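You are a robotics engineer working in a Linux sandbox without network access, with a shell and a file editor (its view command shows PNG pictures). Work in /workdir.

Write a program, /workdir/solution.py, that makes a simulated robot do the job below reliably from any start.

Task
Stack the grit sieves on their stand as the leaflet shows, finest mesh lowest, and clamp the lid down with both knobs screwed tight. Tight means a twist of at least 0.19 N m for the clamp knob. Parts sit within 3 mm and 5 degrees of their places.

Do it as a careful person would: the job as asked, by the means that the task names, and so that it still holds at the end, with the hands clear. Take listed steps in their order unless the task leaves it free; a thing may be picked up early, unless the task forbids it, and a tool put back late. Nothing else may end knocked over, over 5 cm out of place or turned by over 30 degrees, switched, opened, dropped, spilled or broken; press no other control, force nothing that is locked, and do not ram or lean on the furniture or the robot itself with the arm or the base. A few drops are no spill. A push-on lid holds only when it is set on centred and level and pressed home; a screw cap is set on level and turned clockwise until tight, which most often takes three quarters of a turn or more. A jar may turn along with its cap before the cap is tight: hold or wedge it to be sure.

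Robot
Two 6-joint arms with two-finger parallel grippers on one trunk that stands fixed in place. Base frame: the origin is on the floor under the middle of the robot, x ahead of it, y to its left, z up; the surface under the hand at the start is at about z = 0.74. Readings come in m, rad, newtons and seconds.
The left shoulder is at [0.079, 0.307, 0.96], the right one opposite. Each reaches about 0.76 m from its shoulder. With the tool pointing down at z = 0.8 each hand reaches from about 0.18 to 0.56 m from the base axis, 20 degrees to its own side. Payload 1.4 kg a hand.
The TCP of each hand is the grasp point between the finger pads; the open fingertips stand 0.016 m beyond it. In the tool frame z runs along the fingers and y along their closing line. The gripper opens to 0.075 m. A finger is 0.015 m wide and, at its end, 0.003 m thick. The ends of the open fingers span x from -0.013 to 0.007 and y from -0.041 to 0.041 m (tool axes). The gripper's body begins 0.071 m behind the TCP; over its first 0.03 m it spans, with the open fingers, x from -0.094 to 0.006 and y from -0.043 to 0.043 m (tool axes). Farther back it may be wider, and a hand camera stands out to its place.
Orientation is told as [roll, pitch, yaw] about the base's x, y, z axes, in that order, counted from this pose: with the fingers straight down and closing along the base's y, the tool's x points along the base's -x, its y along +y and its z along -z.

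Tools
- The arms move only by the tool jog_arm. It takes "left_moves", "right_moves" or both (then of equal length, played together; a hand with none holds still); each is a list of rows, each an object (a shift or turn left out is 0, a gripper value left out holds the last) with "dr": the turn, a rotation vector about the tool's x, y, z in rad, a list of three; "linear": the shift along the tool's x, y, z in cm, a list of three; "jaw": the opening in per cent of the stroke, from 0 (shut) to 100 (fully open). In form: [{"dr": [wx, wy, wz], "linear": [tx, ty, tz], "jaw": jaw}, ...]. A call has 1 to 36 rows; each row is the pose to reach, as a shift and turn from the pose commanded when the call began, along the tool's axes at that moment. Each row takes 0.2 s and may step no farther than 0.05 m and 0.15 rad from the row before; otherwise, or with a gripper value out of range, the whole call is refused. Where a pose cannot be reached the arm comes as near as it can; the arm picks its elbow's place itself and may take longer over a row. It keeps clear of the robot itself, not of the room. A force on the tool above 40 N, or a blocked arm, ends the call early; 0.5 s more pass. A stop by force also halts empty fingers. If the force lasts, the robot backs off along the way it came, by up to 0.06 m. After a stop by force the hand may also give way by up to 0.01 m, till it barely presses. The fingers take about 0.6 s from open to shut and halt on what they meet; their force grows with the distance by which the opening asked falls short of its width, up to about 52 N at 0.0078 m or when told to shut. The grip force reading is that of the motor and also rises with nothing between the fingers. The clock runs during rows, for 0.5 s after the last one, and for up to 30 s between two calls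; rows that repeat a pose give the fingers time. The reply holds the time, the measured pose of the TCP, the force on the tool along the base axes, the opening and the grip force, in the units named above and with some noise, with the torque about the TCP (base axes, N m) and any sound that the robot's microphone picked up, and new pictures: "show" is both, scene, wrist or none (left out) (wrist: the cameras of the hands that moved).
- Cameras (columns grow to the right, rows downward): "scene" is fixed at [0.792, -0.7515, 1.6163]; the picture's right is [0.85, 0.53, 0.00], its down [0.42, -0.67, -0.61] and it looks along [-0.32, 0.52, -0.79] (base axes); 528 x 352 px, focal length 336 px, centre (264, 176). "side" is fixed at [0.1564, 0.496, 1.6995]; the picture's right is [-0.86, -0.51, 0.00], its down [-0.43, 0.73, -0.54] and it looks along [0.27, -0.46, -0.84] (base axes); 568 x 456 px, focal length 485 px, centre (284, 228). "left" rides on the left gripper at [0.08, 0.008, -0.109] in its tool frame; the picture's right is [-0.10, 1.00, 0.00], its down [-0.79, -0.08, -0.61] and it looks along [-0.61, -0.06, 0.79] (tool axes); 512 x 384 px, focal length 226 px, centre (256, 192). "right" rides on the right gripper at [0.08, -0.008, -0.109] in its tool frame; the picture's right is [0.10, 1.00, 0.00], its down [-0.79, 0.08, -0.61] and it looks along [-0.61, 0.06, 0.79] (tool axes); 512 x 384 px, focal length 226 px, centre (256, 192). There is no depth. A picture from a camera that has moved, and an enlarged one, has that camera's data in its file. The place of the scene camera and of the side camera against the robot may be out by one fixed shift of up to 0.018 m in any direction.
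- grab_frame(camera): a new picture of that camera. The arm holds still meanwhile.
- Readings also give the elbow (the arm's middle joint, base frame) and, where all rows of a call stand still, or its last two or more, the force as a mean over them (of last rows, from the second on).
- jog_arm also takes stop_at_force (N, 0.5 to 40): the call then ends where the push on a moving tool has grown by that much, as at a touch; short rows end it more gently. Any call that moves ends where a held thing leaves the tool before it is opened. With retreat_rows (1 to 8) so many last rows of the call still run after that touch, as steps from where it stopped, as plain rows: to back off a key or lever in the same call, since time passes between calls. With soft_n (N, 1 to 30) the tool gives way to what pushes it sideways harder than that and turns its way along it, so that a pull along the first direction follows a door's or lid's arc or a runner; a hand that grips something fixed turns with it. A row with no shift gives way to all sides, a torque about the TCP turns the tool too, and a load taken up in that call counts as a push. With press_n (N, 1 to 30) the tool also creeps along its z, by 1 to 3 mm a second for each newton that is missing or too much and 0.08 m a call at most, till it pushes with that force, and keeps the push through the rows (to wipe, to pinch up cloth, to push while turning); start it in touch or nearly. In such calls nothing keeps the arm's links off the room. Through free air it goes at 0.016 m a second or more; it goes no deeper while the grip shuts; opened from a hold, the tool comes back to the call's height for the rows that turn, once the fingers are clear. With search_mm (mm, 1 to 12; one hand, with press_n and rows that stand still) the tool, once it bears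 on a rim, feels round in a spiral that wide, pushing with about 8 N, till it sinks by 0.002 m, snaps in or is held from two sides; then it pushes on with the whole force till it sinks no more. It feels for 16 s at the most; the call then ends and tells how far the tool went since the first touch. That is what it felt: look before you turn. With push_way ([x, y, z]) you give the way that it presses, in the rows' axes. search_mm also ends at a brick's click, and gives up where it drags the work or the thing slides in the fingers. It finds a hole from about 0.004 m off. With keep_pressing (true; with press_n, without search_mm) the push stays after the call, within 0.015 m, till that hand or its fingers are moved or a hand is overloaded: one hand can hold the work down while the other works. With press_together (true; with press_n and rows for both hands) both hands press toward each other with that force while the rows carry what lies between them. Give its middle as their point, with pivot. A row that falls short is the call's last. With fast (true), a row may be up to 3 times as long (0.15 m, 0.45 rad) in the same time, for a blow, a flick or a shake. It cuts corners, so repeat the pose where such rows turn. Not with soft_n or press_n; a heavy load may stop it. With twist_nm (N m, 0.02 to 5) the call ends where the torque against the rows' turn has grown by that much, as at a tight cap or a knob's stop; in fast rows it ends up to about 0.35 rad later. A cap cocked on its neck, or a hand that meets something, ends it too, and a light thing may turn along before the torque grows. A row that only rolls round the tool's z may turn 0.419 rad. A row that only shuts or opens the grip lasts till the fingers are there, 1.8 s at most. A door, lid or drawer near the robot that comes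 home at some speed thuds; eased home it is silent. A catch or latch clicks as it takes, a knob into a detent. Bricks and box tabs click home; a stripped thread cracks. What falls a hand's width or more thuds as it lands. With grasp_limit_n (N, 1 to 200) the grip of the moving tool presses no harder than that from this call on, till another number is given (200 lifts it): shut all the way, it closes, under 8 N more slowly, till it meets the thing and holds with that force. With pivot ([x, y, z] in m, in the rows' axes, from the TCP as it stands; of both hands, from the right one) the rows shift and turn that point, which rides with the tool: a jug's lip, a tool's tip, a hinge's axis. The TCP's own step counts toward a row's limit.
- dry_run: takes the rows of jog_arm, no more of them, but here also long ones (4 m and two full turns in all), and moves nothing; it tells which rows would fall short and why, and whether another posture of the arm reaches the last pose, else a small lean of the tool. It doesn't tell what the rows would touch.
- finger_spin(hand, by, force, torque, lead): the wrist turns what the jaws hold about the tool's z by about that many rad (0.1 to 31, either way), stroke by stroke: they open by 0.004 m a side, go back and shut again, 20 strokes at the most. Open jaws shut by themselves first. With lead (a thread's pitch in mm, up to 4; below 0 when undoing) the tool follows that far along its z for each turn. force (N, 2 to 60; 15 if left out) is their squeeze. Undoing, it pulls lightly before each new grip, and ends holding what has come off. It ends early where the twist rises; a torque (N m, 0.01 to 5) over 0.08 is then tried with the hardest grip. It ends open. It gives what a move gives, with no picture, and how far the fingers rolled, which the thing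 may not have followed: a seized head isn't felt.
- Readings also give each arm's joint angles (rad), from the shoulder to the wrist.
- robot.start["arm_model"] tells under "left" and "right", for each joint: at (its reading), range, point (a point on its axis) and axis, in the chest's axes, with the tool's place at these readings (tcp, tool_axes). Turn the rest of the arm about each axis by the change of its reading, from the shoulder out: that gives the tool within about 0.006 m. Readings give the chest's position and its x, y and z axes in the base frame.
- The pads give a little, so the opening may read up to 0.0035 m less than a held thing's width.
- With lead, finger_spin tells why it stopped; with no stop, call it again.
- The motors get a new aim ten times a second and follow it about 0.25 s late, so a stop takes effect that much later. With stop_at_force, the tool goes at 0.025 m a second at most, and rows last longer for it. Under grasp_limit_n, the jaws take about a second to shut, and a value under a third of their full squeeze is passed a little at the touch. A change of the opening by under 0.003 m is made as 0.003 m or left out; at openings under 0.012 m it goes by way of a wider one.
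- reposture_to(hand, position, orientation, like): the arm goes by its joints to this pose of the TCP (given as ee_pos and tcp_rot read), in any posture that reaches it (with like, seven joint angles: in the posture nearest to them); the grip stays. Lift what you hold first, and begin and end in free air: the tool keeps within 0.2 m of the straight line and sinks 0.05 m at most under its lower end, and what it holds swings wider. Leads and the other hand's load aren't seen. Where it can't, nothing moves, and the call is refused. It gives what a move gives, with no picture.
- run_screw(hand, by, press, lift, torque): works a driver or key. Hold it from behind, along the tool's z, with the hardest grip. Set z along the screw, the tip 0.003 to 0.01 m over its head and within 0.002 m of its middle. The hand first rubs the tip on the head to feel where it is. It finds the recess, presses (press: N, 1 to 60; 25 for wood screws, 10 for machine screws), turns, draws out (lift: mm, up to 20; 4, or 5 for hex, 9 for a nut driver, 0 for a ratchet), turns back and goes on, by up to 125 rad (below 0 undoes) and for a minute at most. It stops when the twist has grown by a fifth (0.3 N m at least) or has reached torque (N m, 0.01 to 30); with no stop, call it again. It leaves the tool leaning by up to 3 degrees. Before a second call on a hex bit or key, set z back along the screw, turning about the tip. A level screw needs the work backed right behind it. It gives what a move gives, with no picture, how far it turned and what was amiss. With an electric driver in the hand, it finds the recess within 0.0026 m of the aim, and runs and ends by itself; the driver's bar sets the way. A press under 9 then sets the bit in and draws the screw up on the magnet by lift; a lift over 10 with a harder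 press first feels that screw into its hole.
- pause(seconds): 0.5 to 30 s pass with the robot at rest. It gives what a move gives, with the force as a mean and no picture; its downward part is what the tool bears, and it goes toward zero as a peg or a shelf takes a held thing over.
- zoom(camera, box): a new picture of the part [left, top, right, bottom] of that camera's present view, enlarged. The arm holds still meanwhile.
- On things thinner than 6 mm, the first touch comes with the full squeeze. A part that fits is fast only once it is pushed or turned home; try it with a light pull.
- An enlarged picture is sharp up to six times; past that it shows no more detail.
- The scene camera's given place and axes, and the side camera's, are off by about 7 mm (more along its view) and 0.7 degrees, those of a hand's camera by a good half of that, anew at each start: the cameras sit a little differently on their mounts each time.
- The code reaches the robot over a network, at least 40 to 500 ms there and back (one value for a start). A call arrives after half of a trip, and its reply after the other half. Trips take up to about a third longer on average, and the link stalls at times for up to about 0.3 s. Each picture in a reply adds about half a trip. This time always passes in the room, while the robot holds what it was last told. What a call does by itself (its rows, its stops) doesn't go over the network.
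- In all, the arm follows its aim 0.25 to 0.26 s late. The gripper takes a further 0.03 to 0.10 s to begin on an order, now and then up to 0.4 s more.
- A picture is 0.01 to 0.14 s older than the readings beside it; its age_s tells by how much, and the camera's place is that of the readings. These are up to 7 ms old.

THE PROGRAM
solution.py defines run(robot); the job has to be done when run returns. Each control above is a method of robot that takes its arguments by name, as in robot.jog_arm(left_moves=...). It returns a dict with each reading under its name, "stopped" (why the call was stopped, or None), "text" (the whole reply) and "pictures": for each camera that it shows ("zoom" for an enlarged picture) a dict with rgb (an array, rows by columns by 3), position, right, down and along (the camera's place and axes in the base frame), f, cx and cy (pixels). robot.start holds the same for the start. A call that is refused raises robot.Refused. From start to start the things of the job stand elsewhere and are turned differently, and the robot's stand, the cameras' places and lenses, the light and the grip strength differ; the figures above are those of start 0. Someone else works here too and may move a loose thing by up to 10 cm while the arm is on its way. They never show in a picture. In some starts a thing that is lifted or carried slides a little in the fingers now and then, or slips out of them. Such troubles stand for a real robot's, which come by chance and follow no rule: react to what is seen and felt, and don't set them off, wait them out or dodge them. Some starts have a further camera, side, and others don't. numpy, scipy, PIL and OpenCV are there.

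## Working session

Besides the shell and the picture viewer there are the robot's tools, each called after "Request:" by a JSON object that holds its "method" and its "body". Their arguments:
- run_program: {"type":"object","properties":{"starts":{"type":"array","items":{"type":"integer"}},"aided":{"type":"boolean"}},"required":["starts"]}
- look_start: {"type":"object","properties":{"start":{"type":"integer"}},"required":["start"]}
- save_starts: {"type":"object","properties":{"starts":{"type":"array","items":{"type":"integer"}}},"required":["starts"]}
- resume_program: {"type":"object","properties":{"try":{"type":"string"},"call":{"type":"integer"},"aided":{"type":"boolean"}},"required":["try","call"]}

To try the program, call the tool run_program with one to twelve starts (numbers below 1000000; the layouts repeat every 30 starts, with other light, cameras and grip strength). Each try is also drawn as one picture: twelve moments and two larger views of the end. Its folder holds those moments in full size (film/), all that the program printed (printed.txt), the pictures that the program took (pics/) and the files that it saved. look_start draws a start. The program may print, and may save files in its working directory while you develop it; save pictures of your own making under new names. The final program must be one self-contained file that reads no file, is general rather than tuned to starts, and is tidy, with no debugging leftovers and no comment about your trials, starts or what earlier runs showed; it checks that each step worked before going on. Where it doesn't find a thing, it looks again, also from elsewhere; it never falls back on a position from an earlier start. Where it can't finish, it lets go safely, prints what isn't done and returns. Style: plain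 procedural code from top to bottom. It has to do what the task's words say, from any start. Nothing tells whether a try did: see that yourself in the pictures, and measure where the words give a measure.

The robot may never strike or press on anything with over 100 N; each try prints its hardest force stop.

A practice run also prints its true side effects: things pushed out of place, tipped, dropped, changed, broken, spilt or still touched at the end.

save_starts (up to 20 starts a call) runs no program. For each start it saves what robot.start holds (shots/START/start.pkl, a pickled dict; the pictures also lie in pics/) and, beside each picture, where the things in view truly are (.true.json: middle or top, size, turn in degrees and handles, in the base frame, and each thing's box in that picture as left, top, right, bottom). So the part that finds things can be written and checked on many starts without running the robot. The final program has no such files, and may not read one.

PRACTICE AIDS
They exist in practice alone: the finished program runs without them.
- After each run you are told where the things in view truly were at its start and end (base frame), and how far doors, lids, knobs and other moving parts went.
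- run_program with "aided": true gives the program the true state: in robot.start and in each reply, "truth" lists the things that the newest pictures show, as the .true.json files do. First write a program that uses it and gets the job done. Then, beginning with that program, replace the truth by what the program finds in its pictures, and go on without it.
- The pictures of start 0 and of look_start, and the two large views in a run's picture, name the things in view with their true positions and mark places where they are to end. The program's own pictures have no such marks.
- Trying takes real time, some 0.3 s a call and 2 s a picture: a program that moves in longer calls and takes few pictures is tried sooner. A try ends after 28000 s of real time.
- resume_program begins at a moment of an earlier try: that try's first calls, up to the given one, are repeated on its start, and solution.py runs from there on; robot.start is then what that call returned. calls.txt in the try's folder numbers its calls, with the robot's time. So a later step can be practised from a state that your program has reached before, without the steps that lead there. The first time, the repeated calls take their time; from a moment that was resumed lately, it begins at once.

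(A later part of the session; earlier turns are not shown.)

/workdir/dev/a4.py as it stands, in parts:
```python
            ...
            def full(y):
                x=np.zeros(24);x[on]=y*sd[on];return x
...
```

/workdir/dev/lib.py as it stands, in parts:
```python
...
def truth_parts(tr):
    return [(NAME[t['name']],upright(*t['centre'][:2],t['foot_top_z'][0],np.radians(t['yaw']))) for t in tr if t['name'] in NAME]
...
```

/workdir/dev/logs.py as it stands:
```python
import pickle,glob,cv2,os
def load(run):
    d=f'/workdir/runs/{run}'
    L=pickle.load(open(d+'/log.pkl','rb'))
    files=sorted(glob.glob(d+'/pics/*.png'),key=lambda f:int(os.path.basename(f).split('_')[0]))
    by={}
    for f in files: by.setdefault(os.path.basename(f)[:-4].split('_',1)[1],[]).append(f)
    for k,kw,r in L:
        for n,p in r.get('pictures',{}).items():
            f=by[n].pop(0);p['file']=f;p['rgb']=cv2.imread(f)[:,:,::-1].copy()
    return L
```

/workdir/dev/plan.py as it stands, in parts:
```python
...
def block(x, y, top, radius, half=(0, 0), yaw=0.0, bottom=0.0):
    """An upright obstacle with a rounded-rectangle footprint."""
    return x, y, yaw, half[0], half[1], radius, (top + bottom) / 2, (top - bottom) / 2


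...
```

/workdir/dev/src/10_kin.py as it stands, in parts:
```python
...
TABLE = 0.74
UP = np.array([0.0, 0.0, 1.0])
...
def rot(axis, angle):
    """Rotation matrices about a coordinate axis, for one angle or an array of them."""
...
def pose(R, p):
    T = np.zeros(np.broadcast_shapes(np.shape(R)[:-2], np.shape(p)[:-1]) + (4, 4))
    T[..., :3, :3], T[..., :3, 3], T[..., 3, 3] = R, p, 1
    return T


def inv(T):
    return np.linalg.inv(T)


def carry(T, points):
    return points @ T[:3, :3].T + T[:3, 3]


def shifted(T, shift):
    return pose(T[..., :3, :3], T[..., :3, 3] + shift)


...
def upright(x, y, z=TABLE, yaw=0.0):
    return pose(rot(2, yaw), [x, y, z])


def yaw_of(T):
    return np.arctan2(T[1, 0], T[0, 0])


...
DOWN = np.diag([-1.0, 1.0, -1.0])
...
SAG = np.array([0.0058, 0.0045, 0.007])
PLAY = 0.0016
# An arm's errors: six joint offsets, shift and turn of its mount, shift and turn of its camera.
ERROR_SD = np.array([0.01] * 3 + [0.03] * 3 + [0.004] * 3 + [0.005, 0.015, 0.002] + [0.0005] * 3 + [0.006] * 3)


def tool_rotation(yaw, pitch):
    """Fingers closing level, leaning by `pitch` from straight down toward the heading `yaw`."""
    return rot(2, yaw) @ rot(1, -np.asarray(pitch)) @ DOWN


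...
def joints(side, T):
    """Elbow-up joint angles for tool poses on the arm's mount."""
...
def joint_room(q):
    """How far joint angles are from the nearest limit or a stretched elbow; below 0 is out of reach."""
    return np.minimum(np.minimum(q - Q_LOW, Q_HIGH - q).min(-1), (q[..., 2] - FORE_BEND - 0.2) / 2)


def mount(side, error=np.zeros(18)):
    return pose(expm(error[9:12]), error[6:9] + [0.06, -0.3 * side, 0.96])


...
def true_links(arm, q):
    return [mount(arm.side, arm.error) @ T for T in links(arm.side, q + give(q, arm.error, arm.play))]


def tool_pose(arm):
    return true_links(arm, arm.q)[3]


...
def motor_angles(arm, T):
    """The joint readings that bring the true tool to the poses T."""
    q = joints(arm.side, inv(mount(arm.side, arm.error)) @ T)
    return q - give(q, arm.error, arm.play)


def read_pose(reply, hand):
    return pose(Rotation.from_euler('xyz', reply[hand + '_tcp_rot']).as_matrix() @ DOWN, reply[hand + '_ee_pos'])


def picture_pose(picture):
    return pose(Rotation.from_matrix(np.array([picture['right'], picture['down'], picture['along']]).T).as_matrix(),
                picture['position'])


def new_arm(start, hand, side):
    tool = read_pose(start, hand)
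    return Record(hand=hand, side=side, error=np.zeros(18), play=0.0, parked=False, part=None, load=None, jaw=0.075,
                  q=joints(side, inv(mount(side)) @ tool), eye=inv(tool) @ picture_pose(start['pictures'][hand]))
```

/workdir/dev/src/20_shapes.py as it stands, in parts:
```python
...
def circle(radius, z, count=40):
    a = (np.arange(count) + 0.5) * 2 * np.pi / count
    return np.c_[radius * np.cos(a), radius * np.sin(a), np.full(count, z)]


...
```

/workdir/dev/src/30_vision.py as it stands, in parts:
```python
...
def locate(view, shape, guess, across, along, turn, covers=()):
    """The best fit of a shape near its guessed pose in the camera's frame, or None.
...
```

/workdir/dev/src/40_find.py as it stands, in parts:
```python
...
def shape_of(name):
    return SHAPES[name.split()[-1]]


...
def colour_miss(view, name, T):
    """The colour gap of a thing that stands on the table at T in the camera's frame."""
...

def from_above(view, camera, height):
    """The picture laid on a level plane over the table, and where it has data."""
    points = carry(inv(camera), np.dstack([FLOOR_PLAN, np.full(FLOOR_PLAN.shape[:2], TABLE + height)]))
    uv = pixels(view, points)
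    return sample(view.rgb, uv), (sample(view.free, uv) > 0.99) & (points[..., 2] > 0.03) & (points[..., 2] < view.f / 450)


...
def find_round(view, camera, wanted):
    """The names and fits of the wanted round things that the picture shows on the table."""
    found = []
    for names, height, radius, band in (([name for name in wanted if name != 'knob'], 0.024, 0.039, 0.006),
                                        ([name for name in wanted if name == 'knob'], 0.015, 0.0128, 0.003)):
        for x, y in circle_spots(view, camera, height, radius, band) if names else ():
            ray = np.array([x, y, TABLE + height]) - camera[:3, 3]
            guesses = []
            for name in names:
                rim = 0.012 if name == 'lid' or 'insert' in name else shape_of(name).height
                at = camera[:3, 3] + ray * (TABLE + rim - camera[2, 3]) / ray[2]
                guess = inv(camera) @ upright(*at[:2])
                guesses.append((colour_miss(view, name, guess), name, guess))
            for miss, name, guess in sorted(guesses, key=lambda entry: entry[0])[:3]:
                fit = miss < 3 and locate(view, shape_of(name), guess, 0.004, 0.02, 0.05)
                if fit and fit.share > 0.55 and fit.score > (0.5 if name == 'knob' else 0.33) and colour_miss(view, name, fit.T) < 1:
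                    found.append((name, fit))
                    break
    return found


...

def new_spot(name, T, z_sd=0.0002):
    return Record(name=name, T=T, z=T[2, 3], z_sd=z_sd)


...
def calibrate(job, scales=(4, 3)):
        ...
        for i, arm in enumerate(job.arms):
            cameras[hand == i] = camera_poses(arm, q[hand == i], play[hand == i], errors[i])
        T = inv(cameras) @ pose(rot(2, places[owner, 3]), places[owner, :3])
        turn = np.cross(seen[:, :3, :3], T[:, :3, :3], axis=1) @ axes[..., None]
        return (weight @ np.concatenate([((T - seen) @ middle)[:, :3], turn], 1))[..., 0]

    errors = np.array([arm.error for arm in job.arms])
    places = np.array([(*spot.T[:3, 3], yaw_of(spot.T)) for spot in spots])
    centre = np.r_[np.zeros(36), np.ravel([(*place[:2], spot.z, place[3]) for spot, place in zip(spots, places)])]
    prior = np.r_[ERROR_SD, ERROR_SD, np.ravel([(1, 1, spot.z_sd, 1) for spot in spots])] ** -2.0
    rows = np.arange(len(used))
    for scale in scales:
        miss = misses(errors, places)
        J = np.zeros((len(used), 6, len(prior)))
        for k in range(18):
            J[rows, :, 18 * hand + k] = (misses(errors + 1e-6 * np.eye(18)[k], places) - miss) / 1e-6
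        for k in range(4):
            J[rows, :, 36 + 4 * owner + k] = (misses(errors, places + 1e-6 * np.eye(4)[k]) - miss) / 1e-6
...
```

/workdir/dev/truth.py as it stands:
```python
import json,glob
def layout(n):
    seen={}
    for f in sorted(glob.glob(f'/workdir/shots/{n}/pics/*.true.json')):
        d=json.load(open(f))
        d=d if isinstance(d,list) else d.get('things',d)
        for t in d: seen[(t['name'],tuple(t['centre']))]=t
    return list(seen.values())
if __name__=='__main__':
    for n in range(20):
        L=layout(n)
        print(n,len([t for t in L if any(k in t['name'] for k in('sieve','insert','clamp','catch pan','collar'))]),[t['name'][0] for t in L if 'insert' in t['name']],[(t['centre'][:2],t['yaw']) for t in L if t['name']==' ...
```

```bash
cd /workdir/dev
python - <<'EOF'
import re
p='src/10_kin.py';s=open(p).read()
s=s.replace("""ERROR_SD = np.array([0.01] * 3 + [0.03] * 3 + [0.004] * 3 + [0.005, 0.015, 0.002] + [0.0005] * 3 + [0.006] * 3)
""","""USUAL_ERROR = -0.014 * np.eye(18)[10]
ERROR_SD = np.array([0.01] * 3 + [0.03] * 3 + [0.004] * 3 + [0.005, 0.006, 0.002] + [0.0005] * 3 + [0.006] * 3)
""")
s=s[:s.index('def new_arm')]+'''def new_arm(start, hand, side):
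    """`lens` is the hand camera as it is given, `eye` its measured pose on the tool, `hold` the tool's pose on a held part."""
    tool, picture = read_pose(start, hand), start['pictures'][hand]
    lens = Record(T=inv(tool) @ picture_pose(picture), f=picture['f'], centre=np.array([picture['cx'], picture['cy']]),
                  size=2 * np.array([picture['cx'], picture['cy']]))
    return Record(hand=hand, side=side, q=joints(side, inv(mount(side)) @ tool), command=tool, error=USUAL_ERROR, play=0.0,
                  lens=lens, eye=lens.T, jaw=STROKE, width=STROKE, parked=False, part=None, hold=None)


def note_angles(arm, q):
    arm.play, arm.q = np.clip(arm.play - (q[0] - arm.q[0]), -PLAY, PLAY), q
'''
s=s.replace("PLAY = 0.0016\n","PLAY, STROKE = 0.0016, 0.075\n")
open(p,'w').write(s)
p='src/40_find.py';s=open(p).read()
s=s.replace("centre = np.r_[np.zeros(36), ","centre = np.r_[USUAL_ERROR, USUAL_ERROR, ")
s=s.replace("""                if fit and fit.share > 0.55 and fit.score > (0.5 if name == 'knob' else 0.33) and colour_miss(view, name, fit.T) < 1:
""","""                if (fit and fit.share > 0.55 and fit.score > (0.5 if name == 'knob' else 0.33)
                        and colour_miss(view, name, fit.T) < 1 + 3 * max(fit.score - 0.4, 0)):
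""")
s=s.replace("""def new_spot(name, T, z_sd=0.0002):
    return Record(name=name, T=T, z=T[2, 3], z_sd=z_sd)
""","""def new_spot(name, T):
    return Record(name=name, T=T, z=T[2, 3])


def on_table(T):
    return T[2, 3] < TABLE + 0.008


def move_spot(job, thing, T):
    \"\"\"Note that a thing now stands at T; its earlier sightings still serve the calibration.\"\"\"
    former = Record(**vars(thing))
    for sighting in job.sightings:
        if sighting.spot is thing:
            sighting.spot = former
    thing.T, thing.z = T, T[2, 3]
""")
s=s.replace("(1, 1, spot.z_sd, 1) for spot in spots","(1, 1, 0.0002 if spot.z == TABLE else 0.001, 1) for spot in spots")
open(p,'w').write(s)
EOF
cat > src/50_plan.py <<'EOF'


# ---------------------------------------------------------------- keeping clear of things

FINGER_BALLS = np.array([(x, 0.8 * r, z, r) for z, r, xs in (
    (0.012, 0.004, (-0.007, 0.001)), (0.002, 0.005, (-0.014, -0.007, 0.0)), (-0.011, 0.006, (-0.023, -0.012, -0.001)),
    (-0.027, 0.009, (-0.034, -0.019, -0.004)), (-0.046, 0.013, (-0.048, -0.028, -0.008))) for x in xs])
HAND_BALLS = np.array([(x, y, -0.07, 0.018) for x in (-0.08, -0.056, -0.032, -0.008) for y in (-0.03, 0, 0.03)]
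                      + [(-0.044, 0, z, 0.034) for z in (-0.1, -0.125, -0.15, -0.172)] + [(-0.078, 0, -0.095, 0.022)]
                      + [(x, 0, -0.113, 0.011) for x in (0, 0.02, 0.04, 0.06)] + [(0.082, 0, -0.111, 0.022)])
LINK_BALLS = (np.array([(0, 0, z, 0.05) for z in (0.18, 0.26)]),
              np.array([(-0.06, 0, z, 0.042) for z in (0.03, 0.08, 0.125, 0.165, 0.205, 0.245)]),
              np.array([(-0.06, 0, 0.074, 0.038), (-0.05, 0, 0.035, 0.038)]))
POLAR_SCALE = np.array([0.4, 1, 1, 0.15, 0.15, 0.15])


def block(x, y, top, radius, half=(0, 0), yaw=0.0, bottom=0.0):
    """An upright obstacle with a rounded-rectangle footprint."""
    return x, y, yaw, half[0], half[1], radius, (top + bottom) / 2, (top - bottom) / 2


def blocks_of(name, T):
    (x, y, z), yaw, shape = T[:3, 3], yaw_of(T), shape_of(name)
    if name == 'stand':
        return [block(x, y, z + BASE, 0, (0.1, 0.06), yaw), block(x, y, z + 0.023, 0.048)] + [
            block(*carry(T, np.array([s, 0, top])), radius) for s in (-POST, POST)
            for top, radius in ((SHOULDER, 0.0075), (STUD_TOP, 0.004))]
    if name == 'leaflet':
        return [block(x, y, z + shape.height * k / 6, 0.008, (0.016 * (7 - k), 0.21), yaw) for k in range(1, 7)]
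    if name == 'bar':
        return [block(x, y, z + shape.height, 0, (0.095, 0.012), yaw, z)]
    return [block(x, y, z + shape.height, shape.radius, bottom=z)]


def fixed_blocks(job, arm):
    """The robot's plate, the arm's own foot, the other arm where it rests, and what lies beside the work area."""
    return [block(0.03, 0, 0.9, 0, (0.12, 0.44), bottom=0.83), block(0.06, -0.3 * arm.side, 0.99, 0.05),
            block(0.11, 0.35 * arm.side, 1.3, 0.08, (0.07, 0), arm.side * np.pi / 4, 0.9)] + job.sides


def hull_points(name):
    shape = shape_of(name)
    if name == 'bar':
        return np.array([(x, y, z) for x in np.linspace(-0.095, 0.095, 11) for y in (-0.012, 0.012) for z in (0, 0.012)])
    return np.vstack([circle(shape.radius, 0, 16), circle(shape.radius / 2, 0, 6), circle(shape.radius, shape.height, 16)])


def body(arm, q, opening, load=np.zeros((0, 3))):
    """Centres and radii of balls that cover the fingers, the load, the hand and the arm, in that order."""
    finger = FINGER_BALLS + [0, opening / 2, 0, 0]
    tool = np.vstack([finger, finger * [1, -1, 1, 1], np.c_[load, np.full(len(load), 0.001)], HAND_BALLS])
    frames = true_links(arm, q)
    sets = list(zip(frames[3:] + frames[:3], (tool,) + LINK_BALLS))
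    centres = [balls[:, :3] @ np.swapaxes(T[..., :3, :3], -1, -2) + T[..., None, :3, 3] for T, balls in sets]
    return np.concatenate(centres, -2), np.concatenate([balls[:, 3] for _, balls in sets])


def gap(centres, radii, blocks):
    """The least distance between a set of balls and the blocks."""
    x, y, z = np.ascontiguousarray(np.moveaxis(centres, -1, 0), np.float32)
    least = np.ones_like(x)
    for bx, by, yaw, hx, hy, radius, bz, hz in np.array(blocks, np.float32):
        u, v = x - bx, y - by
        if hx or hy:
            c, s = np.cos(yaw), np.sin(yaw)
            u, v = np.maximum(abs(c * u + s * v) - hx, 0), np.maximum(abs(c * v - s * u) - hy, 0)
        side, up = np.maximum(np.sqrt(u * u + v * v) - radius, 0), np.maximum(abs(z - bz) - hz, 0)
        least = np.minimum(least, side * side + up * up)
    return (np.sqrt(least) - radii).min(-1)


def polar(arm, T):
    """A tool pose as bearing, radius and height from the arm's foot, heading against the bearing, roll and pitch."""
    x, y, z = T[:3, 3] - mount(arm.side)[:3, 3]
    bearing = np.arctan2(y, x)
    heading, roll, pitch = Rotation.from_matrix(rot(2, -bearing) @ T[:3, :3] @ DOWN).as_euler('ZXY')
    return np.array([bearing, np.hypot(x, y), z, heading, roll, -pitch])


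def from_polar(arm, u):
    bearing, radius, z, heading, roll, pitch = np.moveaxis(u, -1, 0)
    return pose(rot(2, bearing + heading) @ rot(0, roll) @ rot(1, -pitch) @ DOWN,
                mount(arm.side)[:3, 3] + np.stack([radius * np.cos(bearing), radius * np.sin(bearing), z], -1))


def between(a, b):
    count = int(np.linalg.norm((b - a) * POLAR_SCALE) / 0.006) + 2
    return a + np.outer(np.arange(1, count + 1) / count, b - a)


def route(start, goal, room, wanted, keep_level):
    """Polar waypoints from start to goal with `room` of `wanted` or more, less near a tight end; None if none is found."""
    ends = np.minimum(room(np.array([start, goal])), wanted) - 0.002

    def free_share(a, b):
        u = between(a, b)
        need = [end + 0.15 * np.maximum(np.linalg.norm((u - tip) * POLAR_SCALE, axis=1) - 0.02, 0)
                for end, tip in zip(ends, (start, goal))]
        bad = np.flatnonzero(room(u) < np.minimum(np.minimum(*need), wanted))
        return bad[0] / len(u) if len(bad) else 1.0

    def grow(tree, target):
        near = int(np.argmin(np.linalg.norm((np.array([u for u, _ in tree]) - target) * POLAR_SCALE, axis=1)))
        share = free_share(tree[near][0], target)
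        if share > 0:
            tree.append((tree[near][0] + share * (target - tree[near][0]), near))
        return share

    def branch(tree):
        at, path = len(tree) - 1, []
        while at is not None:
            u, at = tree[at]
            path.append(u)
        return path

    if free_share(start, goal) == 1:
        return [start, goal]
    rng = np.random.default_rng(0)
    trees = [(start, None)], [(goal, None)]
    for turn in range(1500):
        mine, other = trees[turn % 2], trees[1 - turn % 2]
        centre = mine[rng.integers(len(mine))][0] if rng.random() < 0.6 else start + rng.random() * (goal - start)
        spread = rng.choice([0.02, 0.05, 0.1]) / POLAR_SCALE * [1, 1, 1, 1, 0, 0 if keep_level and turn < 700 else 0.5]
        if grow(mine, centre + rng.normal(size=6) * spread) > 0 and grow(other, mine[-1][0]) == 1:
            path = branch(trees[0])[::-1] + branch(trees[1])[1:]
            for _ in range(80):
                i, j = np.sort(rng.integers(len(path) - 1, size=2))
                a, b = (path[k] + rng.random() * (path[k + 1] - path[k]) for k in (i, j))
                if i < j and free_share(a, b) == 1:
                    path = path[:i + 1] + [a, b] + path[j + 1:]
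            return path
    return None


def free_way(job, arm, goal):
    """Tool poses, one for each row, that lead to the goal well above the loose parts and around all else; or None."""
    blocks = fixed_blocks(job, arm) + [block(0.5, 0, TABLE + 0.045, 2)] + [
        b for thing in job.things if thing is not arm.part and (thing.name in ('stand', 'leaflet') or not on_table(thing.T))
        for b in blocks_of(thing.name, thing.T)]
    load = carry(inv(arm.hold), hull_points(arm.part.name)) if arm.part else np.zeros((0, 3))

    def room(u):
        q = motor_angles(arm, from_polar(arm, u))
        return np.minimum(gap(*body(arm, q, arm.width, load), blocks), 0.25 * joint_room(q))

    for wanted in (0.025, 0.012):
        path = route(polar(arm, tool_pose(arm)), polar(arm, goal), room, wanted, arm.part is not None)
        if path:
            u = np.vstack([path[0]] + [between(a, b) for a, b in zip(path, path[1:])])
            steps = np.diff(u, axis=0)
            rows = np.maximum(np.linalg.norm(steps * POLAR_SCALE, axis=1) / np.clip(room(u[1:]), 0.008, 0.03),
                              abs(np.diff(motor_angles(arm, from_polar(arm, u)), axis=0)).max(1) / 0.15)
            rows = np.r_[0, np.cumsum(np.maximum(rows, np.hypot(abs(steps[:, 0] + steps[:, 3]), abs(steps[:, 4:]).sum(1)) / 0.12))]
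            at = np.linspace(0, rows[-1], int(rows[-1]) + 2)[1:]
            return from_polar(arm, np.stack([np.interp(at, rows, column) for column in u.T], -1))
    return None


# ---------------------------------------------------------------- choosing a grip

def new_grip(tip, opening, width, sink, offsets=((0, 0, 0),)):
    """Fingertip height over the part's foot, opening, width when shut, how deep it sinks into its seat, and where it is held."""
    return Record(tip=tip, opening=opening, width=width, sink=sink, offsets=np.array(offsets))


PAD = np.array([-0.003, 0, 0.009])
WALL = (0, -0.0406, 0), (0, 0.0406, 0)
GRIPS = {'pan': new_grip(0.021, 0.022, 0.003, 0.007, WALL), 'frame': new_grip(0.023, 0.022, 0.003, SPIGOT, WALL),
         'collar': new_grip(0.031, 0.022, 0.003, SPIGOT, WALL), 'insert': new_grip(0.012, 0.03, 0.014, 0.028),
         'lid': new_grip(0.016, 0.04, 0.026, SPIGOT), 'knob': new_grip(0.004, 0.04, 0.0256, 0.014),
         'bar': new_grip(0.003, 0.048, 0.024, 0.026, [(x / 1000, 0, 0) for x in (-85, -60, -40, -20, 0, 20, 40, 60, 85)])}


def grip_of(name):
    return GRIPS[name.split()[-1]]


def holds_for(name):
    """The tool's pose in the part's frame for each way to grip it."""
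    pitch = np.radians(np.arange(0, 86, 5))[:, None]
    R = tool_rotation(0, pitch)
    pad = grip_of(name).offsets + UP * (grip_of(name).tip + 0.007 * np.cos(pitch) + 0.008 * np.sin(pitch))[..., None]
    return pose(R, pad - R @ PAD).reshape(-1, 4, 4)


def rise_at(name, T):
    """How far above T the hand comes and goes."""
    return max(grip_of(name).sink + 0.015, 0.026, TABLE + 0.07 - T[2, 3])


def rate(job, arm, thing, T, holds, skews=(0,)):
    """How easily the arm holds the thing at T, for each hold and each heading, and the tool's poses.

    With `skews` the fingers may come down askew on the bar, which turns into line as they shut.
    """
    name = thing.name
    turns = np.radians(np.arange(0, 360, 7.5) if shape_of(name).round else (0, 180))
    straight = (T @ upright(0, 0, 0, turns))[:, None] @ holds[:, None, None]
    R = rot(2, np.radians(skews)) @ straight[..., :3, :3]
    tools = pose(R, straight[..., :3, 3] + (straight[..., :3, :3] - R) @ PAD)
    q = motor_angles(arm, np.array([tools, shifted(tools, UP * rise_at(name, T))]))
    room = joint_room(q).min(0)
    ease, near = np.full(room.shape, -np.inf), room > 0.03
    if near.any():
        others, hosts = fixed_blocks(job, arm), [block(0.5, 0, TABLE, 2)] + blocks_of(name, T)
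        for other in job.things:
            if other is not thing:
                under = not on_table(T) and not on_table(other.T) and other.T[2, 3] < T[2, 3]
                (hosts if under else others).extend(blocks_of(other.name, other.T))
        centres, radii = body(arm, q[:, near], grip_of(name).opening)
        hand = 2 * len(FINGER_BALLS)
        clear = np.minimum(gap(centres, radii, others).min(0), gap(centres[0, :, hand:], radii[hand:], hosts))
        if len(skews) > 1:
            turned_to = (tools @ inv(holds)[:, None, None])[near]
            swept = hull_points(name) @ np.swapaxes(turned_to[:, :3, :3], 1, 2) + turned_to[:, None, :3, 3]
            clear[(gap(swept, 0.002, others) < 0) & (np.broadcast_to(skews, near.shape)[near] != 0)] = 0
        ease[near] = np.where(clear > 0.003, np.minimum(np.minimum(room[near] / 0.25, clear / 0.02), 1), -np.inf)
    dislike = 0.2 * np.arccos(-holds[:, 2, 2]) + 3 * abs(holds[:, 0, 3]) * (name == 'bar')
    ease -= dislike[:, None, None] + 0.008 * np.abs(skews) + 0.05 * abs(q[0, ..., 5])
    return ease.reshape(len(holds), -1), tools.reshape(len(holds), -1, 4, 4)


def rests(job, thing):
    """Free places where the thing can be put down for a new grip."""
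    yaws = [0] if shape_of(thing.name).round else np.radians(np.arange(0, 180, 15))
    blocks = [b for other in job.things if other is not thing for b in blocks_of(other.name, other.T)]
    places = [upright(x, y, TABLE, yaw) for x in np.arange(0.28, 0.57, 0.04) for y in np.arange(-0.4, 0.41, 0.05)
              if cv2.pointPolygonTest(job.area, (float(x), float(y)), True) > -0.005 for yaw in yaws]
    places = [T for T in places if gap(carry(T, hull_points(thing.name)), 0, blocks) > 0.014]
    for lid in job.things:
        if lid.name == 'lid' and thing.name == 'bar':
            places += [upright(*lid.T[:2, 3], lid.T[2, 3] + SHAPES['lid'].height, yaw_of(job.stand.T) + yaw) for yaw in yaws[2:-1]]
    return places


def next_move(job, thing, goal):
    """The arm, its hold, the tool's pose at the pick and the place to go to, which is the goal or a rest on the way; or None."""
    holds = holds_for(thing.name)

    def best_headings(T, skews=(0,)):
        ease, tools = (np.concatenate(part) for part in zip(*[rate(job, arm, thing, T, holds, skews) for arm in job.arms]))
        return ease.max(1), tools[np.arange(len(ease)), ease.argmax(1)]

    here, tools = best_headings(thing.T, range(-30, 31, 6) if thing.name == 'bar' and on_table(thing.T) else (0,))
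    places = [goal]
    if np.minimum(here, best_headings(goal)[0]).max() < 0.25:
        places += rests(job, thing)
    ease = np.array([best_headings(T)[0] for T in places])
    onward, totals = np.where(np.arange(len(places)) == 0, 1.0, -np.inf), []
    for stops in range(3):
        eases = np.broadcast_arrays(here, ease, onward[:, None])
        totals.append(np.min(eases, 0) + 0.1 * np.sum(eases, 0) - 0.4 * stops)
        onward = np.minimum(ease, np.minimum(ease, onward[:, None]).max(0)).max(1)
    if np.max(totals) == -np.inf:
        return None
    _, place, way = np.unravel_index(np.argmax(totals), np.shape(totals))
    trace('plan', thing.name, job.arms[way // len(holds)].hand, 'stops', _, 'ease', here[way], ease[place, way], 'pitch', np.degrees(np.arccos(-holds[way % len(holds), 2, 2])), 'off', holds[way % len(holds), :2, 3], 'to', places[place][:3, 3])  #dev
    return Record(arm=job.arms[way // len(holds)], hold=holds[way % len(holds)], tool=tools[way], place=places[place])
EOF
cat > p1.py <<'EOF'
from lib import *
import lib,json,re
VERB=len(sys.argv)>2
def trace(*a):
    if VERB: print('   ',*[np.round(x,3) if isinstance(x,(float,np.ndarray,np.floating)) else x for x in a])
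lib.trace=trace
SEATS=[('pan',.016)]+[x for k,c in enumerate(('red','yellow','green','blue')) for x in (('frame',.042+.028*k),(c+' insert',.05+.028*k))]+[('collar',.154),('lid',.19),('bar',.22),('knob',.232),('knob',.232)]
def make_job(n):
    st=pickle.load(open(f'/workdir/shots/{n}/start.pkl','rb'))
    job=Record(arms=[new_arm(st,'left',-1.),new_arm(st,'right',1.)],sightings=[])
    tr=layout(n);job.things=[new_spot(nm,T) for nm,T in truth_parts(tr)]
    job.stand=[t for t in job.things if t.name=='stand'][0]
    job.area=cv2.convexHull(np.float32([t.T[:2,3] for t in job.things]))
    ys=job.area[:,0,1];job.sides=[block(.6,ys.max()+.64,TABLE+.14,0,(.4,.5)),block(.6,ys.min()-.64,TABLE+.14,0,(.4,.5))]
    lf=min([t for t in tr if 'leaflet' in t['name']],key=lambda t:abs(t['centre'][1]-job.stand.T[1,3]))
    job.things.append(new_spot('leaflet',upright(*lf['centre'][:2],TABLE,np.radians((lf['yaw']+45)%90-45))))
    return job
def park_pose(arm): return from_polar(arm,np.array([-arm.side*np.pi/4,.22,.08,0,0,.26]))
if __name__=='__main__':
  for n in eval(sys.argv[1]):
    job=make_job(n);t0=time.time();line=f'{n:2d}';worst=1;moves=0;rows=0;kn=0
    def go(arm,T,what):
        global line,rows
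        w=free_way(job,arm,T)
        if w is None: line+=f' NOWAY({what})'
        else: rows+=len(w)
        arm.q=motor_angles(arm,T)
    for a in job.arms: a.q=motor_angles(a,park_pose(a))
    cur=None
    for name,z in SEATS:
        dx=0
        if name=='knob': dx=(-POST,POST)[kn];kn+=1
        goal=job.stand.T@upright(dx,0,z)
        th=min([t for t in job.things if t.name==name and on_table(t.T)],key=lambda t:np.linalg.norm(t.T[:2,3]-goal[:2,3]))
        line+=' '+name[:2]+':'
        for k in range(4):
            m=next_move(job,th,goal)
            if m is None: line+='NONE';break
            arm=m.arm;moves+=1
            if cur is not None and cur is not arm: go(cur,park_pose(cur),'park')
            cur=arm;arm.width=grip_of(name).opening
            go(arm,shifted(m.tool,UP*rise_at(name,th.T)),'pick')
            arm.part,arm.hold,arm.width=th,m.hold,grip_of(name).width
            e,tools=rate(job,arm,th,m.place,m.hold[None]);worst=min(worst,e.max())
            go(arm,shifted(tools[0,e.argmax()],UP*rise_at(name,m.place)),'place')
            arm.part=None;th.T=m.place
            line+=arm.hand[0].upper()+'%d'%round(np.degrees(np.arccos(-m.hold[2,2])))
            if m.place is goal: break
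        th.T=goal
    print(line,'| moves',moves,'rows',rows,'worst %.2f'%worst,'t',round(time.time()-t0),flush=True)
EOF
export OMP_NUM_THREADS=1; (python p1.py "range(0,20,2)" > /tmp/pa.txt 2>&1 & python p1.py "range(1,20,2)" > /tmp/pb.txt 2>&1; wait); cat /tmp/pa.txt /tmp/pb.txt | sort -n
```

```text
    job=make_job(n);t0=time.time();line=f'{n:2d}';worst=1;moves=0;rows=0;kn=0
    job=make_job(n);t0=time.time();line=f'{n:2d}';worst=1;moves=0;rows=0;kn=0
    lf=min([t for t in tr if 'leaflet' in t['name']],key=lambda t:abs(t['centre'][1]-job.stand.T[1,3]))
    lf=min([t for t in tr if 'leaflet' in t['name']],key=lambda t:abs(t['centre'][1]-job.stand.T[1,3]))
  File "/workdir/dev/p1.py", line 15, in make_job
  File "/workdir/dev/p1.py", line 15, in make_job
  File "/workdir/dev/p1.py", line 21, in <module>
  File "/workdir/dev/p1.py", line 21, in <module>
Traceback (most recent call last):
Traceback (most recent call last):
ValueError: min() iterable argument is empty
ValueError: min() iterable argument is empty
```

```bash
cd /workdir/dev && python - <<'EOF'
from truth import layout
for n in (0,4,12,15):
    print([(t['name'],t['centre'],t['size'],t['yaw']) for t in layout(n) if not any(k in t['name'] for k in('sieve ','insert','clamp','catch pan','collar')) and t['size'][2]>.12])
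print(sorted({t['name'] for n in range(20) for t in layout(n)}))
EOF
grep -l leaflet /workdir/dev/*.py
```

```text
[]
[]
[]
[]
['blue mesh insert', 'catch pan', 'clamp bar', 'clamp knob', 'filling collar', 'green mesh insert', 'leaflet', 'red mesh insert', 'sieve frame', 'sieve lid', 'sieve stand', 'small blue echeveria', 'yellow mesh insert']
/workdir/dev/p1.py
/workdir/dev/t1.py
/workdir/dev/truth.py
```

```bash
cd /workdir/dev && python - <<'EOF'
from truth import layout
for n in range(20):
    L=layout(n)
    print(n,[(t['centre'],t['size'],t['yaw']) for t in L if t['name']=='leaflet'],[(t['centre'][:2]) for t in L if t['name']=='sieve stand'])
EOF
export OMP_NUM_THREADS=1; (python t1.py 2 12 > /tmp/pa.txt 2>&1 & python t1.py 4 15 16 > /tmp/pb.txt 2>&1; wait); cat /tmp/pa.txt /tmp/pb.txt | grep -v '^stand\|^bar'
```

```text
0 [] [[0.46, -0.093]]
1 [] [[0.504, -0.221]]
2 [] [[0.496, -0.2]]
3 [] [[0.535, 0.049]]
4 [] [[0.471, -0.285]]
5 [] [[0.406, 0.14]]
6 [([0.707, -0.022, 0.873], [0.42, 0.193, 0.265], -102.0)] [[0.477, 0.054]]
7 [([0.726, 0.027, 0.873], [0.42, 0.193, 0.265], -89.0)] [[0.459, 0.057]]
8 [([0.699, 0.096, 0.873], [0.42, 0.193, 0.265], -90.0)] [[0.486, 0.125]]
9 [] [[0.468, 0.135]]
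10 [([0.743, 0.153, 0.873], [0.42, 0.193, 0.265], -91.0)] [[0.488, 0.143]]
11 [] [[0.488, 0.104]]
12 [] [[0.513, 0.11]]
13 [] [[0.496, 0.1]]
14 [] [[0.5, -0.171]]
15 [] [[0.579, 0.002]]
16 [] [[0.496, 0.1]]
17 [] [[0.487, 0.142]]
18 [] [[0.557, 0.003]]
19 [] [[0.459, -0.263]]
leaflet [ 0.821 -0.127] 0 [0.55 0.78 0.54 0.74]
2 time 22 0 5 sightings 85 unused []
  spots 16 shift [-0.624   3.3651] yaw -0.46 res [0.6 1.1 0.9 1.4 1.  0.4 0.8 0.4 0.9 1.5 0.6 1.2 1.3 0.6 0.1] count [4, 6, 7, 7, 7, 5, 5, 4, 4, 2, 6, 5, 3, 7, 9, 4] leaf [ 0.8263 -0.1244] 1.0
leaflet [0.7888 0.1877] -4 [0.94 0.88 0.55 0.94 0.79 0.74 0.63]
12 time 29 0 4 sightings 99 unused []
  spots 16 shift [ 7.8223 -8.7012] yaw 1.09 res [1.9 1.2 1.2 0.6 1.3 1.4 0.8 0.9 1.  1.2 1.2 1.1 0.9 0.4 0.5] count [3, 3, 6, 5, 5, 4, 6, 10, 8, 9, 5, 5, 9, 7, 7, 7] leaf [0.7918 0.1871] -3.6
leaflet [ 0.7843 -0.4124] 8 [0.67 0.52 0.54 0.69 0.7 ]
4 time 26 0 4 sightings 81 unused []
  spots 16 shift [20.5284  0.0832] yaw -0.43 res [0.9 2.4 1.8 1.3 1.8 2.  2.7 1.6 2.5 2.8 0.9 0.6 1.5 0.5 1.7] count [5, 5, 10, 7, 6, 6, 2, 4, 4, 2, 5, 5, 3, 6, 6, 5] leaf [ 0.7879 -0.4056] 9.3
leaflet [ 0.833  -0.0123] 2 [0.63 0.4  0.76 0.75 0.76 0.55 0.66 0.75]
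15 time 23 0 4 sightings 100 unused [('yellow insert', np.float64(0.44), array([ 0.415, -0.405,  0.73 ]))]
  spots 16 shift [13.0324 -1.7103] yaw 0.06 res [1.7 2.3 0.9 1.5 1.8 2.3 1.4 1.5 1.7 2.1 2.  1.6 2.7 1.4 0.2] count [6, 4, 7, 6, 6, 3, 6, 7, 4, 6, 5, 8, 4, 10, 9, 8] leaf [ 0.8361 -0.0135] 1.9
leaflet [ 0.789  -0.0123] 2 [0.46 0.74 0.6  0.91 0.86 0.86]
16 time 23 0 4 sightings 98 unused [('lid', np.float64(0.45), array([ 0.356, -0.367,  0.731])), ('pan', np.float64(0.43), array([0.362, 0.281, 0.727]))]
  spots 16 shift [ 7.7897 -5.2819] yaw 0.7 res [2.1 1.6 1.4 2.1 1.3 1.5 1.  2.  1.9 2.7 1.3 1.1 0.4 0.6 0.6] count [8, 3, 5, 5, 5, 4, 7, 7, 7, 3, 4, 8, 6, 7, 11, 6] leaf [ 0.7924 -0.0102] 3.2
```

```bash
cd /workdir/dev && python - <<'EOF'
p='p1.py';s=open(p).read()
a=s.index("    lf=min(");b=s.index("    return job")
s=s[:a]+'''    known={2:(.826,-.124,1),12:(.785,.195,-4),4:(.77,-.405,9),15:(.823,-.012,2),16:(.785,-.005,3)}
    lf=[(*t['centre'][:2],t['yaw']+90) for t in tr if t['name']=='leaflet']
    if lf: x,y,a=lf[0]
    elif n in known: x,y,a=known[n]
    else:
        x,y,a=job.stand.T[0,3]+.23,job.stand.T[1,3],0
        while any(abs(t.T[1,3]-y)<.24 and t.T[0,3]+shape_of(t.name).radius>x-.1 for t in job.things): x+=.01
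    job.things.append(new_spot('leaflet',upright(x,y,TABLE,np.radians(a))))
'''+s[b:]
open(p,'w').write(s)
p='src/40_find.py';s=open(p).read()
a=s.index("            for miss, name, guess in sorted");b=s.index("    return found")
s=s[:a]+'''            matches = []
            for miss, name, guess in sorted(guesses, key=lambda entry: entry[0])[:3]:
                fit = miss < (1.5 if matches else 3) and locate(view, shape_of(name), guess, 0.004, 0.02, 0.05)
                if fit and fit.share > 0.55 and looks_like(view, name, fit):
                    matches.append((name, fit))
            found += sorted(matches, key=lambda match: 0.15 * colour_miss(view, match[0], match[1].T) - match[1].score)[:1]
'''+s[b:]
s=s.replace('''def from_above(''','''def looks_like(view, name, fit):
    """Whether a fit on the table is the named thing; gloss changes colours, so a close fit makes up for some colour."""
    return fit.score > (0.5 if name == 'knob' else 0.3) and colour_miss(view, name, fit.T) < 1 + 3 * max(fit.score - 0.4, 0)


def from_above(''')
open(p,'w').write(s)
EOF
export OMP_NUM_THREADS=1; (python p1.py "range(0,20,2)" > /tmp/pa.txt 2>&1 & python p1.py "range(1,20,2)" > /tmp/pb.txt 2>&1; wait); cat /tmp/pa.txt /tmp/pb.txt | sort -n
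```

```text
 0 pa:L30 fr:L45 re:R10 fr:L30 ye:R5 fr:L30 gr:R10 fr:L35 bl:R15 co:L35 li:R40 ba:R40 kn:R30 kn:R20 | moves 14 rows 708 worst 0.53 t 6
 1 pa:R25 fr:R30 re:R30 fr:R30 ye:R0 fr:R25 gr:R15 fr:R50 bl:R20 co:R30 li:R20 ba:R20 kn:R15 kn:R35 | moves 14 rows 469 worst 0.64 t 5
 2 pa:R35 fr:R40 re:R15 fr:R30 ye:R5 fr:R30 gr:R10 fr:L50 bl:R40 co:R45 li:R45 ba:NONE kn:R25 kn:R20 | moves 13 rows 507 worst 0.46 t 8
 3 pa:L35 fr:L30 re:L45 fr:L30 ye:R50 fr:L30 gr:L30 fr:L30 bl:R0L30 co:L30 li:R45 ba:R40 kn:R30L45 kn:L35 | moves 16 rows 634 worst 0.36 t 7
 4 pa:R25 fr:R30 re:R30 fr:R40 ye:R0 fr:R25 gr:R30 fr:L30R0 bl:R15 co:R30 li:R50 ba:R20 kn:R30 kn:R40 | moves 15 rows 563 worst 0.62 t 6
 5 pa:L30 fr:L30 re:R35 fr:L30 ye:L30 fr:L25 gr:L30 fr:L0 bl:L20 co:L10 li:R40 ba:L20 kn:R35 kn:R15L20 | moves 15 rows 615 worst 0.64 t 5
 6 pa:R35 fr:L30 re:R30 fr:L30 ye:R30 fr:L30 gr:L25 fr:L25 bl:R35 co:L20 li:L25 ba:L40 kn:L35 kn:R30 | moves 14 rows 655 worst 0.64 t 5
 7 pa:R30 fr:L30 re:L10 fr:L30 ye:R25 fr:L30 gr:L15 fr:L25 bl:R35 co:L15 li:R35 ba:R45 kn:R45 kn:R30 | moves 14 rows 636 worst 0.48 t 6
 8 pa:L40 fr:L40 re:L5 fr:L40 ye:L35 fr:L25 gr:L15 fr:L25 bl:R50 co:L15 li:L45 ba:R40 kn:R20L25 kn:R35 | moves 15 rows 642 worst 0.46 t 6
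 9 pa:R35 fr:R35 re:R45 fr:L30 ye:L35 fr:L30 gr:L10 fr:L35 bl:R45 co:L15 li:R45 ba:L45 kn:L20 kn:R40 | moves 14 rows 625 worst 0.34 t 5
10 pa:L25 fr:L30 re:L0 fr:L30 ye:L0 fr:L25 gr:L35 fr:L5 bl:R45 co:L15 li:R50 ba:L30 kn:L35 kn:L15 | moves 14 rows 605 worst 0.64 t 6
11 pa:R30 fr:L30 re:R40 fr:L30 ye:R50 fr:L30 gr:L15 fr:L25 bl:R45 co:L15 li:R45 ba:L45 kn:L20 kn:R40 | moves 14 rows 713 worst 0.62 t 8
12 pa:L35 fr:L40 re:L15 fr:L30 ye:L45 fr:L30 gr:L20 fr:L35 bl:L50 co:L20 li:R50 ba:R45 kn:L30 kn:L40 | moves 14 rows 493 worst 0.48 t 4
13 pa:R40 fr:L30 re:L15 fr:L30 ye:R40 fr:L30 gr:L30 fr:L25 bl:R45 co:L50 li:R45 ba:L45 kn:L45 kn:R40 | moves 14 rows 708 worst 0.34 t 6
14 pa:R25 fr:R30 re:R30 fr:R30 ye:R0 fr:L50 gr:R15 fr:L50 bl:R30 co:R35 li:R40 ba:R30 kn:R40 kn:R15 | moves 14 rows 550 worst 0.62 t 4
15 pa:L35 fr:L35 re:R40 fr:L35 ye:R40 fr:L40 gr:R40 fr:L40 bl:R45 co:L45 li:R45 ba:R40L80 kn:L40 kn:R45 | moves 15 rows 730 worst 0.37 t 7
16 pa:L35 fr:L30 re:L40 fr:L30 ye:L15 fr:L30 gr:L20 fr:L35 bl:R45 co:L20 li:R45 ba:L45 kn:L35 kn:L35 | moves 14 rows 558 worst 0.34 t 8
17 pa:R35 fr:L40 re:L45 fr:L30 ye:L10 fr:L30 gr:L40 fr:L35 bl:L15 co:L15 li:R50 ba:R45 kn:L20 kn:R40 | moves 14 rows 583 worst 0.44 t 4
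18 pa:R30 fr:L30 re:R35 fr:L35 ye:L40 fr:R40 gr:L40 fr:L35 bl:R40 co:L40 li:R45 ba:L40R65 kn:R0L40 kn:R40 | moves 16 rows 835 worst 0.48 t 10
19 pa:R25 fr:R30 re:R0 fr:R40 ye:R0 fr:R25 gr:R0 fr:L0R0 bl:R10 co:R45 li:R20 ba:R20 kn:R10 kn:R25 | moves 15 rows 597 worst 0.68 t 6
```

```bash
cd /workdir/dev && cat > p2.py <<'EOF'
from p1 import *
n=int(sys.argv[1])
job=make_job(n)
for name,z in SEATS[:-3]:
    th=[t for t in job.things if t.name==name and on_table(t.T)][0];th.T=job.stand.T@upright(0,0,z)
bar=[t for t in job.things if t.name=='bar'][0];goal=job.stand.T@upright(0,0,.22)
print('bar',bar.T[:2,3],np.degrees(yaw_of(bar.T)),'stand',goal[:2,3],np.degrees(yaw_of(goal)),[(t.name,t.T[:2,3]) for t in job.things if t.name in('knob','leaflet')])
H=holds_for('bar')
for what,T,sk in (('pick',bar.T,range(-30,31,6)),('pick45',bar.T,range(-48,49,6)),('place',goal,(0,))):
  for arm in job.arms:
    e,_=rate(job,arm,bar,T,H,sk);e=e.max(1).reshape(18,-1)
    print(what,arm.hand,[(5*i,int(1000*GRIPS['bar'].offsets[j,0]),round(float(e[i,j]),2)) for i,j in np.argwhere(e>-9)][:40])
EOF
python p2.py 2
```

```text
bar [ 0.651 -0.216] 100.0 stand [ 0.496 -0.2  ] -90.0 [('knob', array([ 0.3  , -0.413])), ('knob', array([ 0.524, -0.542])), ('leaflet', array([ 0.826, -0.124]))]
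pick left []
pick right []
pick45 left []
pick45 right [(np.int64(50), -20, -0.42)]
place left [(np.int64(60), -85, -0.1), (np.int64(65), -85, 0.34), (np.int64(65), -60, 0.18), (np.int64(65), -40, -0.07), (np.int64(70), -85, 0.32), (np.int64(70), -60, 0.47), (np.int64(70), -40, 0.45), (np.int64(70), -20, -0.18), (np.int64(75), -85, 0.3), (np.int64(75), -60, 0.45), (np.int64(75), -40, 0.31), (np.int64(80), -85, 0.28), (np.int64(80), -60, 0.44), (np.int64(80), -40, 0.1), (np.int64(85), -85, 0.26), (np.int64(85), -60, 0.38), (np.int64(85), -40, -0.05)]
place right []
```

```bash
cd /workdir/dev && cat > p3.py <<'EOF'
exec(open('p2.py').read().split("for what,T,sk")[0])
def table(things,what,T,sk):
    keep=job.things;job.things=things
    for arm in job.arms:
        e,_=rate(job,arm,bar,T,H,sk);e=e.reshape(18,9,2,len(sk))
        idx=np.argwhere(e>-9)
        print(what,arm.hand,len(idx),sorted({(int(abs(sk[k])),int(5*i),int(1000*GRIPS['bar'].offsets[j,0]),int(d)) for i,j,d,k in idx})[:14])
    job.things=keep
sk=list(range(-66,67,6))
table(job.things,'all',bar.T,sk)
table([t for t in job.things if t.name!='leaflet'],'no leaflet',bar.T,sk)
table([t for t in job.things if t.name in('leaflet','stand','bar')],'no stack',bar.T,sk)
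table([bar],'alone',bar.T,sk)
table([bar],'place alone',goal,[0])
table(job.things,'place',goal,[0])
EOF
python p3.py 2; python p3.py 16
```

```text
bar [ 0.651 -0.216] 100.0 stand [ 0.496 -0.2  ] -90.0 [('knob', array([ 0.3  , -0.413])), ('knob', array([ 0.524, -0.542])), ('leaflet', array([ 0.826, -0.124]))]
all left 0 []
all right 1 [(36, 50, -20, 0)]
no leaflet left 0 []
no leaflet right 39 [(36, 50, -40, 0), (36, 50, -20, 0), (42, 45, -60, 0), (42, 45, -40, 0), (42, 50, -85, 0), (42, 50, -60, 0), (42, 50, -40, 0), (42, 50, -20, 0), (48, 35, -40, 1), (48, 40, -60, 0), (48, 40, -40, 0), (48, 45, -85, 0), (48, 45, -60, 0), (48, 45, -40, 0)]
no stack left 0 []
no stack right 4 [(24, 50, 60, 1), (30, 45, 85, 0), (36, 40, 20, 1), (36, 50, -20, 0)]
alone left 0 []
alone right 410 [(24, 50, 60, 1), (24, 50, 85, 0), (24, 50, 85, 1), (30, 45, 20, 1), (30, 45, 40, 1), (30, 45, 60, 0), (30, 45, 60, 1), (30, 45, 85, 0), (30, 45, 85, 1), (30, 50, -20, 1), (30, 50, 0, 1), (30, 50, 20, 0), (30, 50, 20, 1), (30, 50, 40, 0)]
place alone left 20 [(0, 60, -85, 0), (0, 65, -85, 0), (0, 65, -60, 0), (0, 65, -40, 0), (0, 70, -85, 0), (0, 70, -60, 0), (0, 70, -40, 0), (0, 70, -20, 0), (0, 70, 0, 0), (0, 75, -85, 0), (0, 75, -60, 0), (0, 75, -40, 0), (0, 75, -20, 0), (0, 75, 0, 0)]
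place alone right 2 [(0, 45, 60, 1), (0, 45, 85, 1)]
place left 17 [(0, 60, -85, 0), (0, 65, -85, 0), (0, 65, -60, 0), (0, 65, -40, 0), (0, 70, -85, 0), (0, 70, -60, 0), (0, 70, -40, 0), (0, 70, -20, 0), (0, 75, -85, 0), (0, 75, -60, 0), (0, 75, -40, 0), (0, 80, -85, 0), (0, 80, -60, 0), (0, 80, -40, 0)]
place right 0 []
bar [0.597 0.145] 88.0 stand [0.496 0.1  ] -90.0 [('knob', array([ 0.433, -0.186])), ('knob', array([ 0.329, -0.244])), ('leaflet', array([ 0.785, -0.005]))]
all left 101 [(6, 45, -20, 1), (6, 45, 0, 1), (6, 45, 20, 1), (6, 50, -40, 1), (6, 50, -20, 1), (6, 50, 0, 1), (6, 50, 20, 1), (12, 35, -85, 1), (12, 35, -60, 1), (12, 35, -40, 1), (12, 35, -20, 1), (12, 35, 0, 1), (12, 40, -85, 1), (12, 40, -60, 1)]
all right 5 [(12, 50, -85, 0), (18, 45, -85, 0), (18, 50, -85, 0), (18, 50, -60, 0), (24, 50, -60, 0)]
no leaflet left 239 [(6, 45, -20, 1), (6, 45, 0, 1), (6, 45, 20, 1), (6, 50, -40, 1), (6, 50, -20, 1), (6, 50, 0, 1), (6, 50, 20, 1), (12, 35, -85, 1), (12, 35, -60, 1), (12, 35, -40, 1), (12, 35, -20, 1), (12, 35, 0, 1), (12, 40, -85, 1), (12, 40, -60, 1)]
no leaflet right 11 [(12, 50, -85, 0), (18, 45, -85, 0), (18, 50, -85, 0), (18, 50, -60, 0), (24, 45, -85, 0), (24, 50, -85, 0), (24, 50, -60, 0), (30, 45, -85, 0), (30, 50, -85, 0), (36, 45, -85, 0), (36, 50, -85, 0)]
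no stack left 101 [(6, 45, -20, 1), (6, 45, 0, 1), (6, 45, 20, 1), (6, 50, -40, 1), (6, 50, -20, 1), (6, 50, 0, 1), (6, 50, 20, 1), (12, 35, -85, 1), (12, 35, -60, 1), (12, 35, -40, 1), (12, 35, -20, 1), (12, 35, 0, 1), (12, 40, -85, 1), (12, 40, -60, 1)]
no stack right 5 [(12, 50, -85, 0), (18, 45, -85, 0), (18, 50, -85, 0), (18, 50, -60, 0), (24, 50, -60, 0)]
alone left 821 [(6, 45, -20, 1), (6, 45, 0, 1), (6, 45, 20, 1), (6, 45, 40, 1), (6, 45, 60, 1), (6, 45, 85, 1), (6, 50, -40, 1), (6, 50, -20, 1), (6, 50, 0, 1), (6, 50, 20, 1), (12, 35, -85, 1), (12, 35, -60, 1), (12, 35, -40, 1), (12, 35, -20, 1)]
alone right 59 [(12, 50, -85, 0), (18, 45, -85, 0), (18, 50, -85, 0), (18, 50, -60, 0), (24, 45, -85, 0), (24, 50, -85, 0), (24, 50, -60, 0), (24, 50, -40, 0), (30, 45, -85, 0), (30, 45, -60, 0), (30, 50, -85, 0), (30, 50, -60, 0), (30, 50, -40, 0), (36, 40, -85, 0)]
place alone left 37 [(0, 40, 20, 0), (0, 40, 40, 0), (0, 45, -40, 0), (0, 45, -20, 0), (0, 45, 0, 0), (0, 45, 20, 0), (0, 45, 40, 0), (0, 45, 60, 0), (0, 45, 85, 0), (0, 50, -40, 0), (0, 50, -20, 0), (0, 50, 0, 0), (0, 50, 20, 0), (0, 55, -60, 0)]
place alone right 35 [(0, 50, -85, 1), (0, 50, -60, 1), (0, 55, -85, 1), (0, 55, -60, 1), (0, 55, -40, 1), (0, 55, -20, 1), (0, 60, -85, 1), (0, 60, -60, 1), (0, 60, -40, 1), (0, 60, -20, 1), (0, 60, 0, 1), (0, 60, 20, 1), (0, 65, -85, 1), (0, 65, -60, 1)]
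place left 32 [(0, 40, 20, 0), (0, 40, 40, 0), (0, 45, -40, 0), (0, 45, -20, 0), (0, 45, 0, 0), (0, 45, 20, 0), (0, 45, 40, 0), (0, 50, -40, 0), (0, 50, -20, 0), (0, 50, 0, 0), (0, 50, 20, 0), (0, 55, -60, 0), (0, 55, -40, 0), (0, 55, -20, 0)]
place right 32 [(0, 50, -85, 1), (0, 50, -60, 1), (0, 55, -85, 1), (0, 55, -60, 1), (0, 55, -40, 1), (0, 55, -20, 1), (0, 60, -85, 1), (0, 60, -60, 1), (0, 60, -40, 1), (0, 60, -20, 1), (0, 60, 0, 1), (0, 60, 20, 1), (0, 65, -85, 1), (0, 65, -60, 1)]
```

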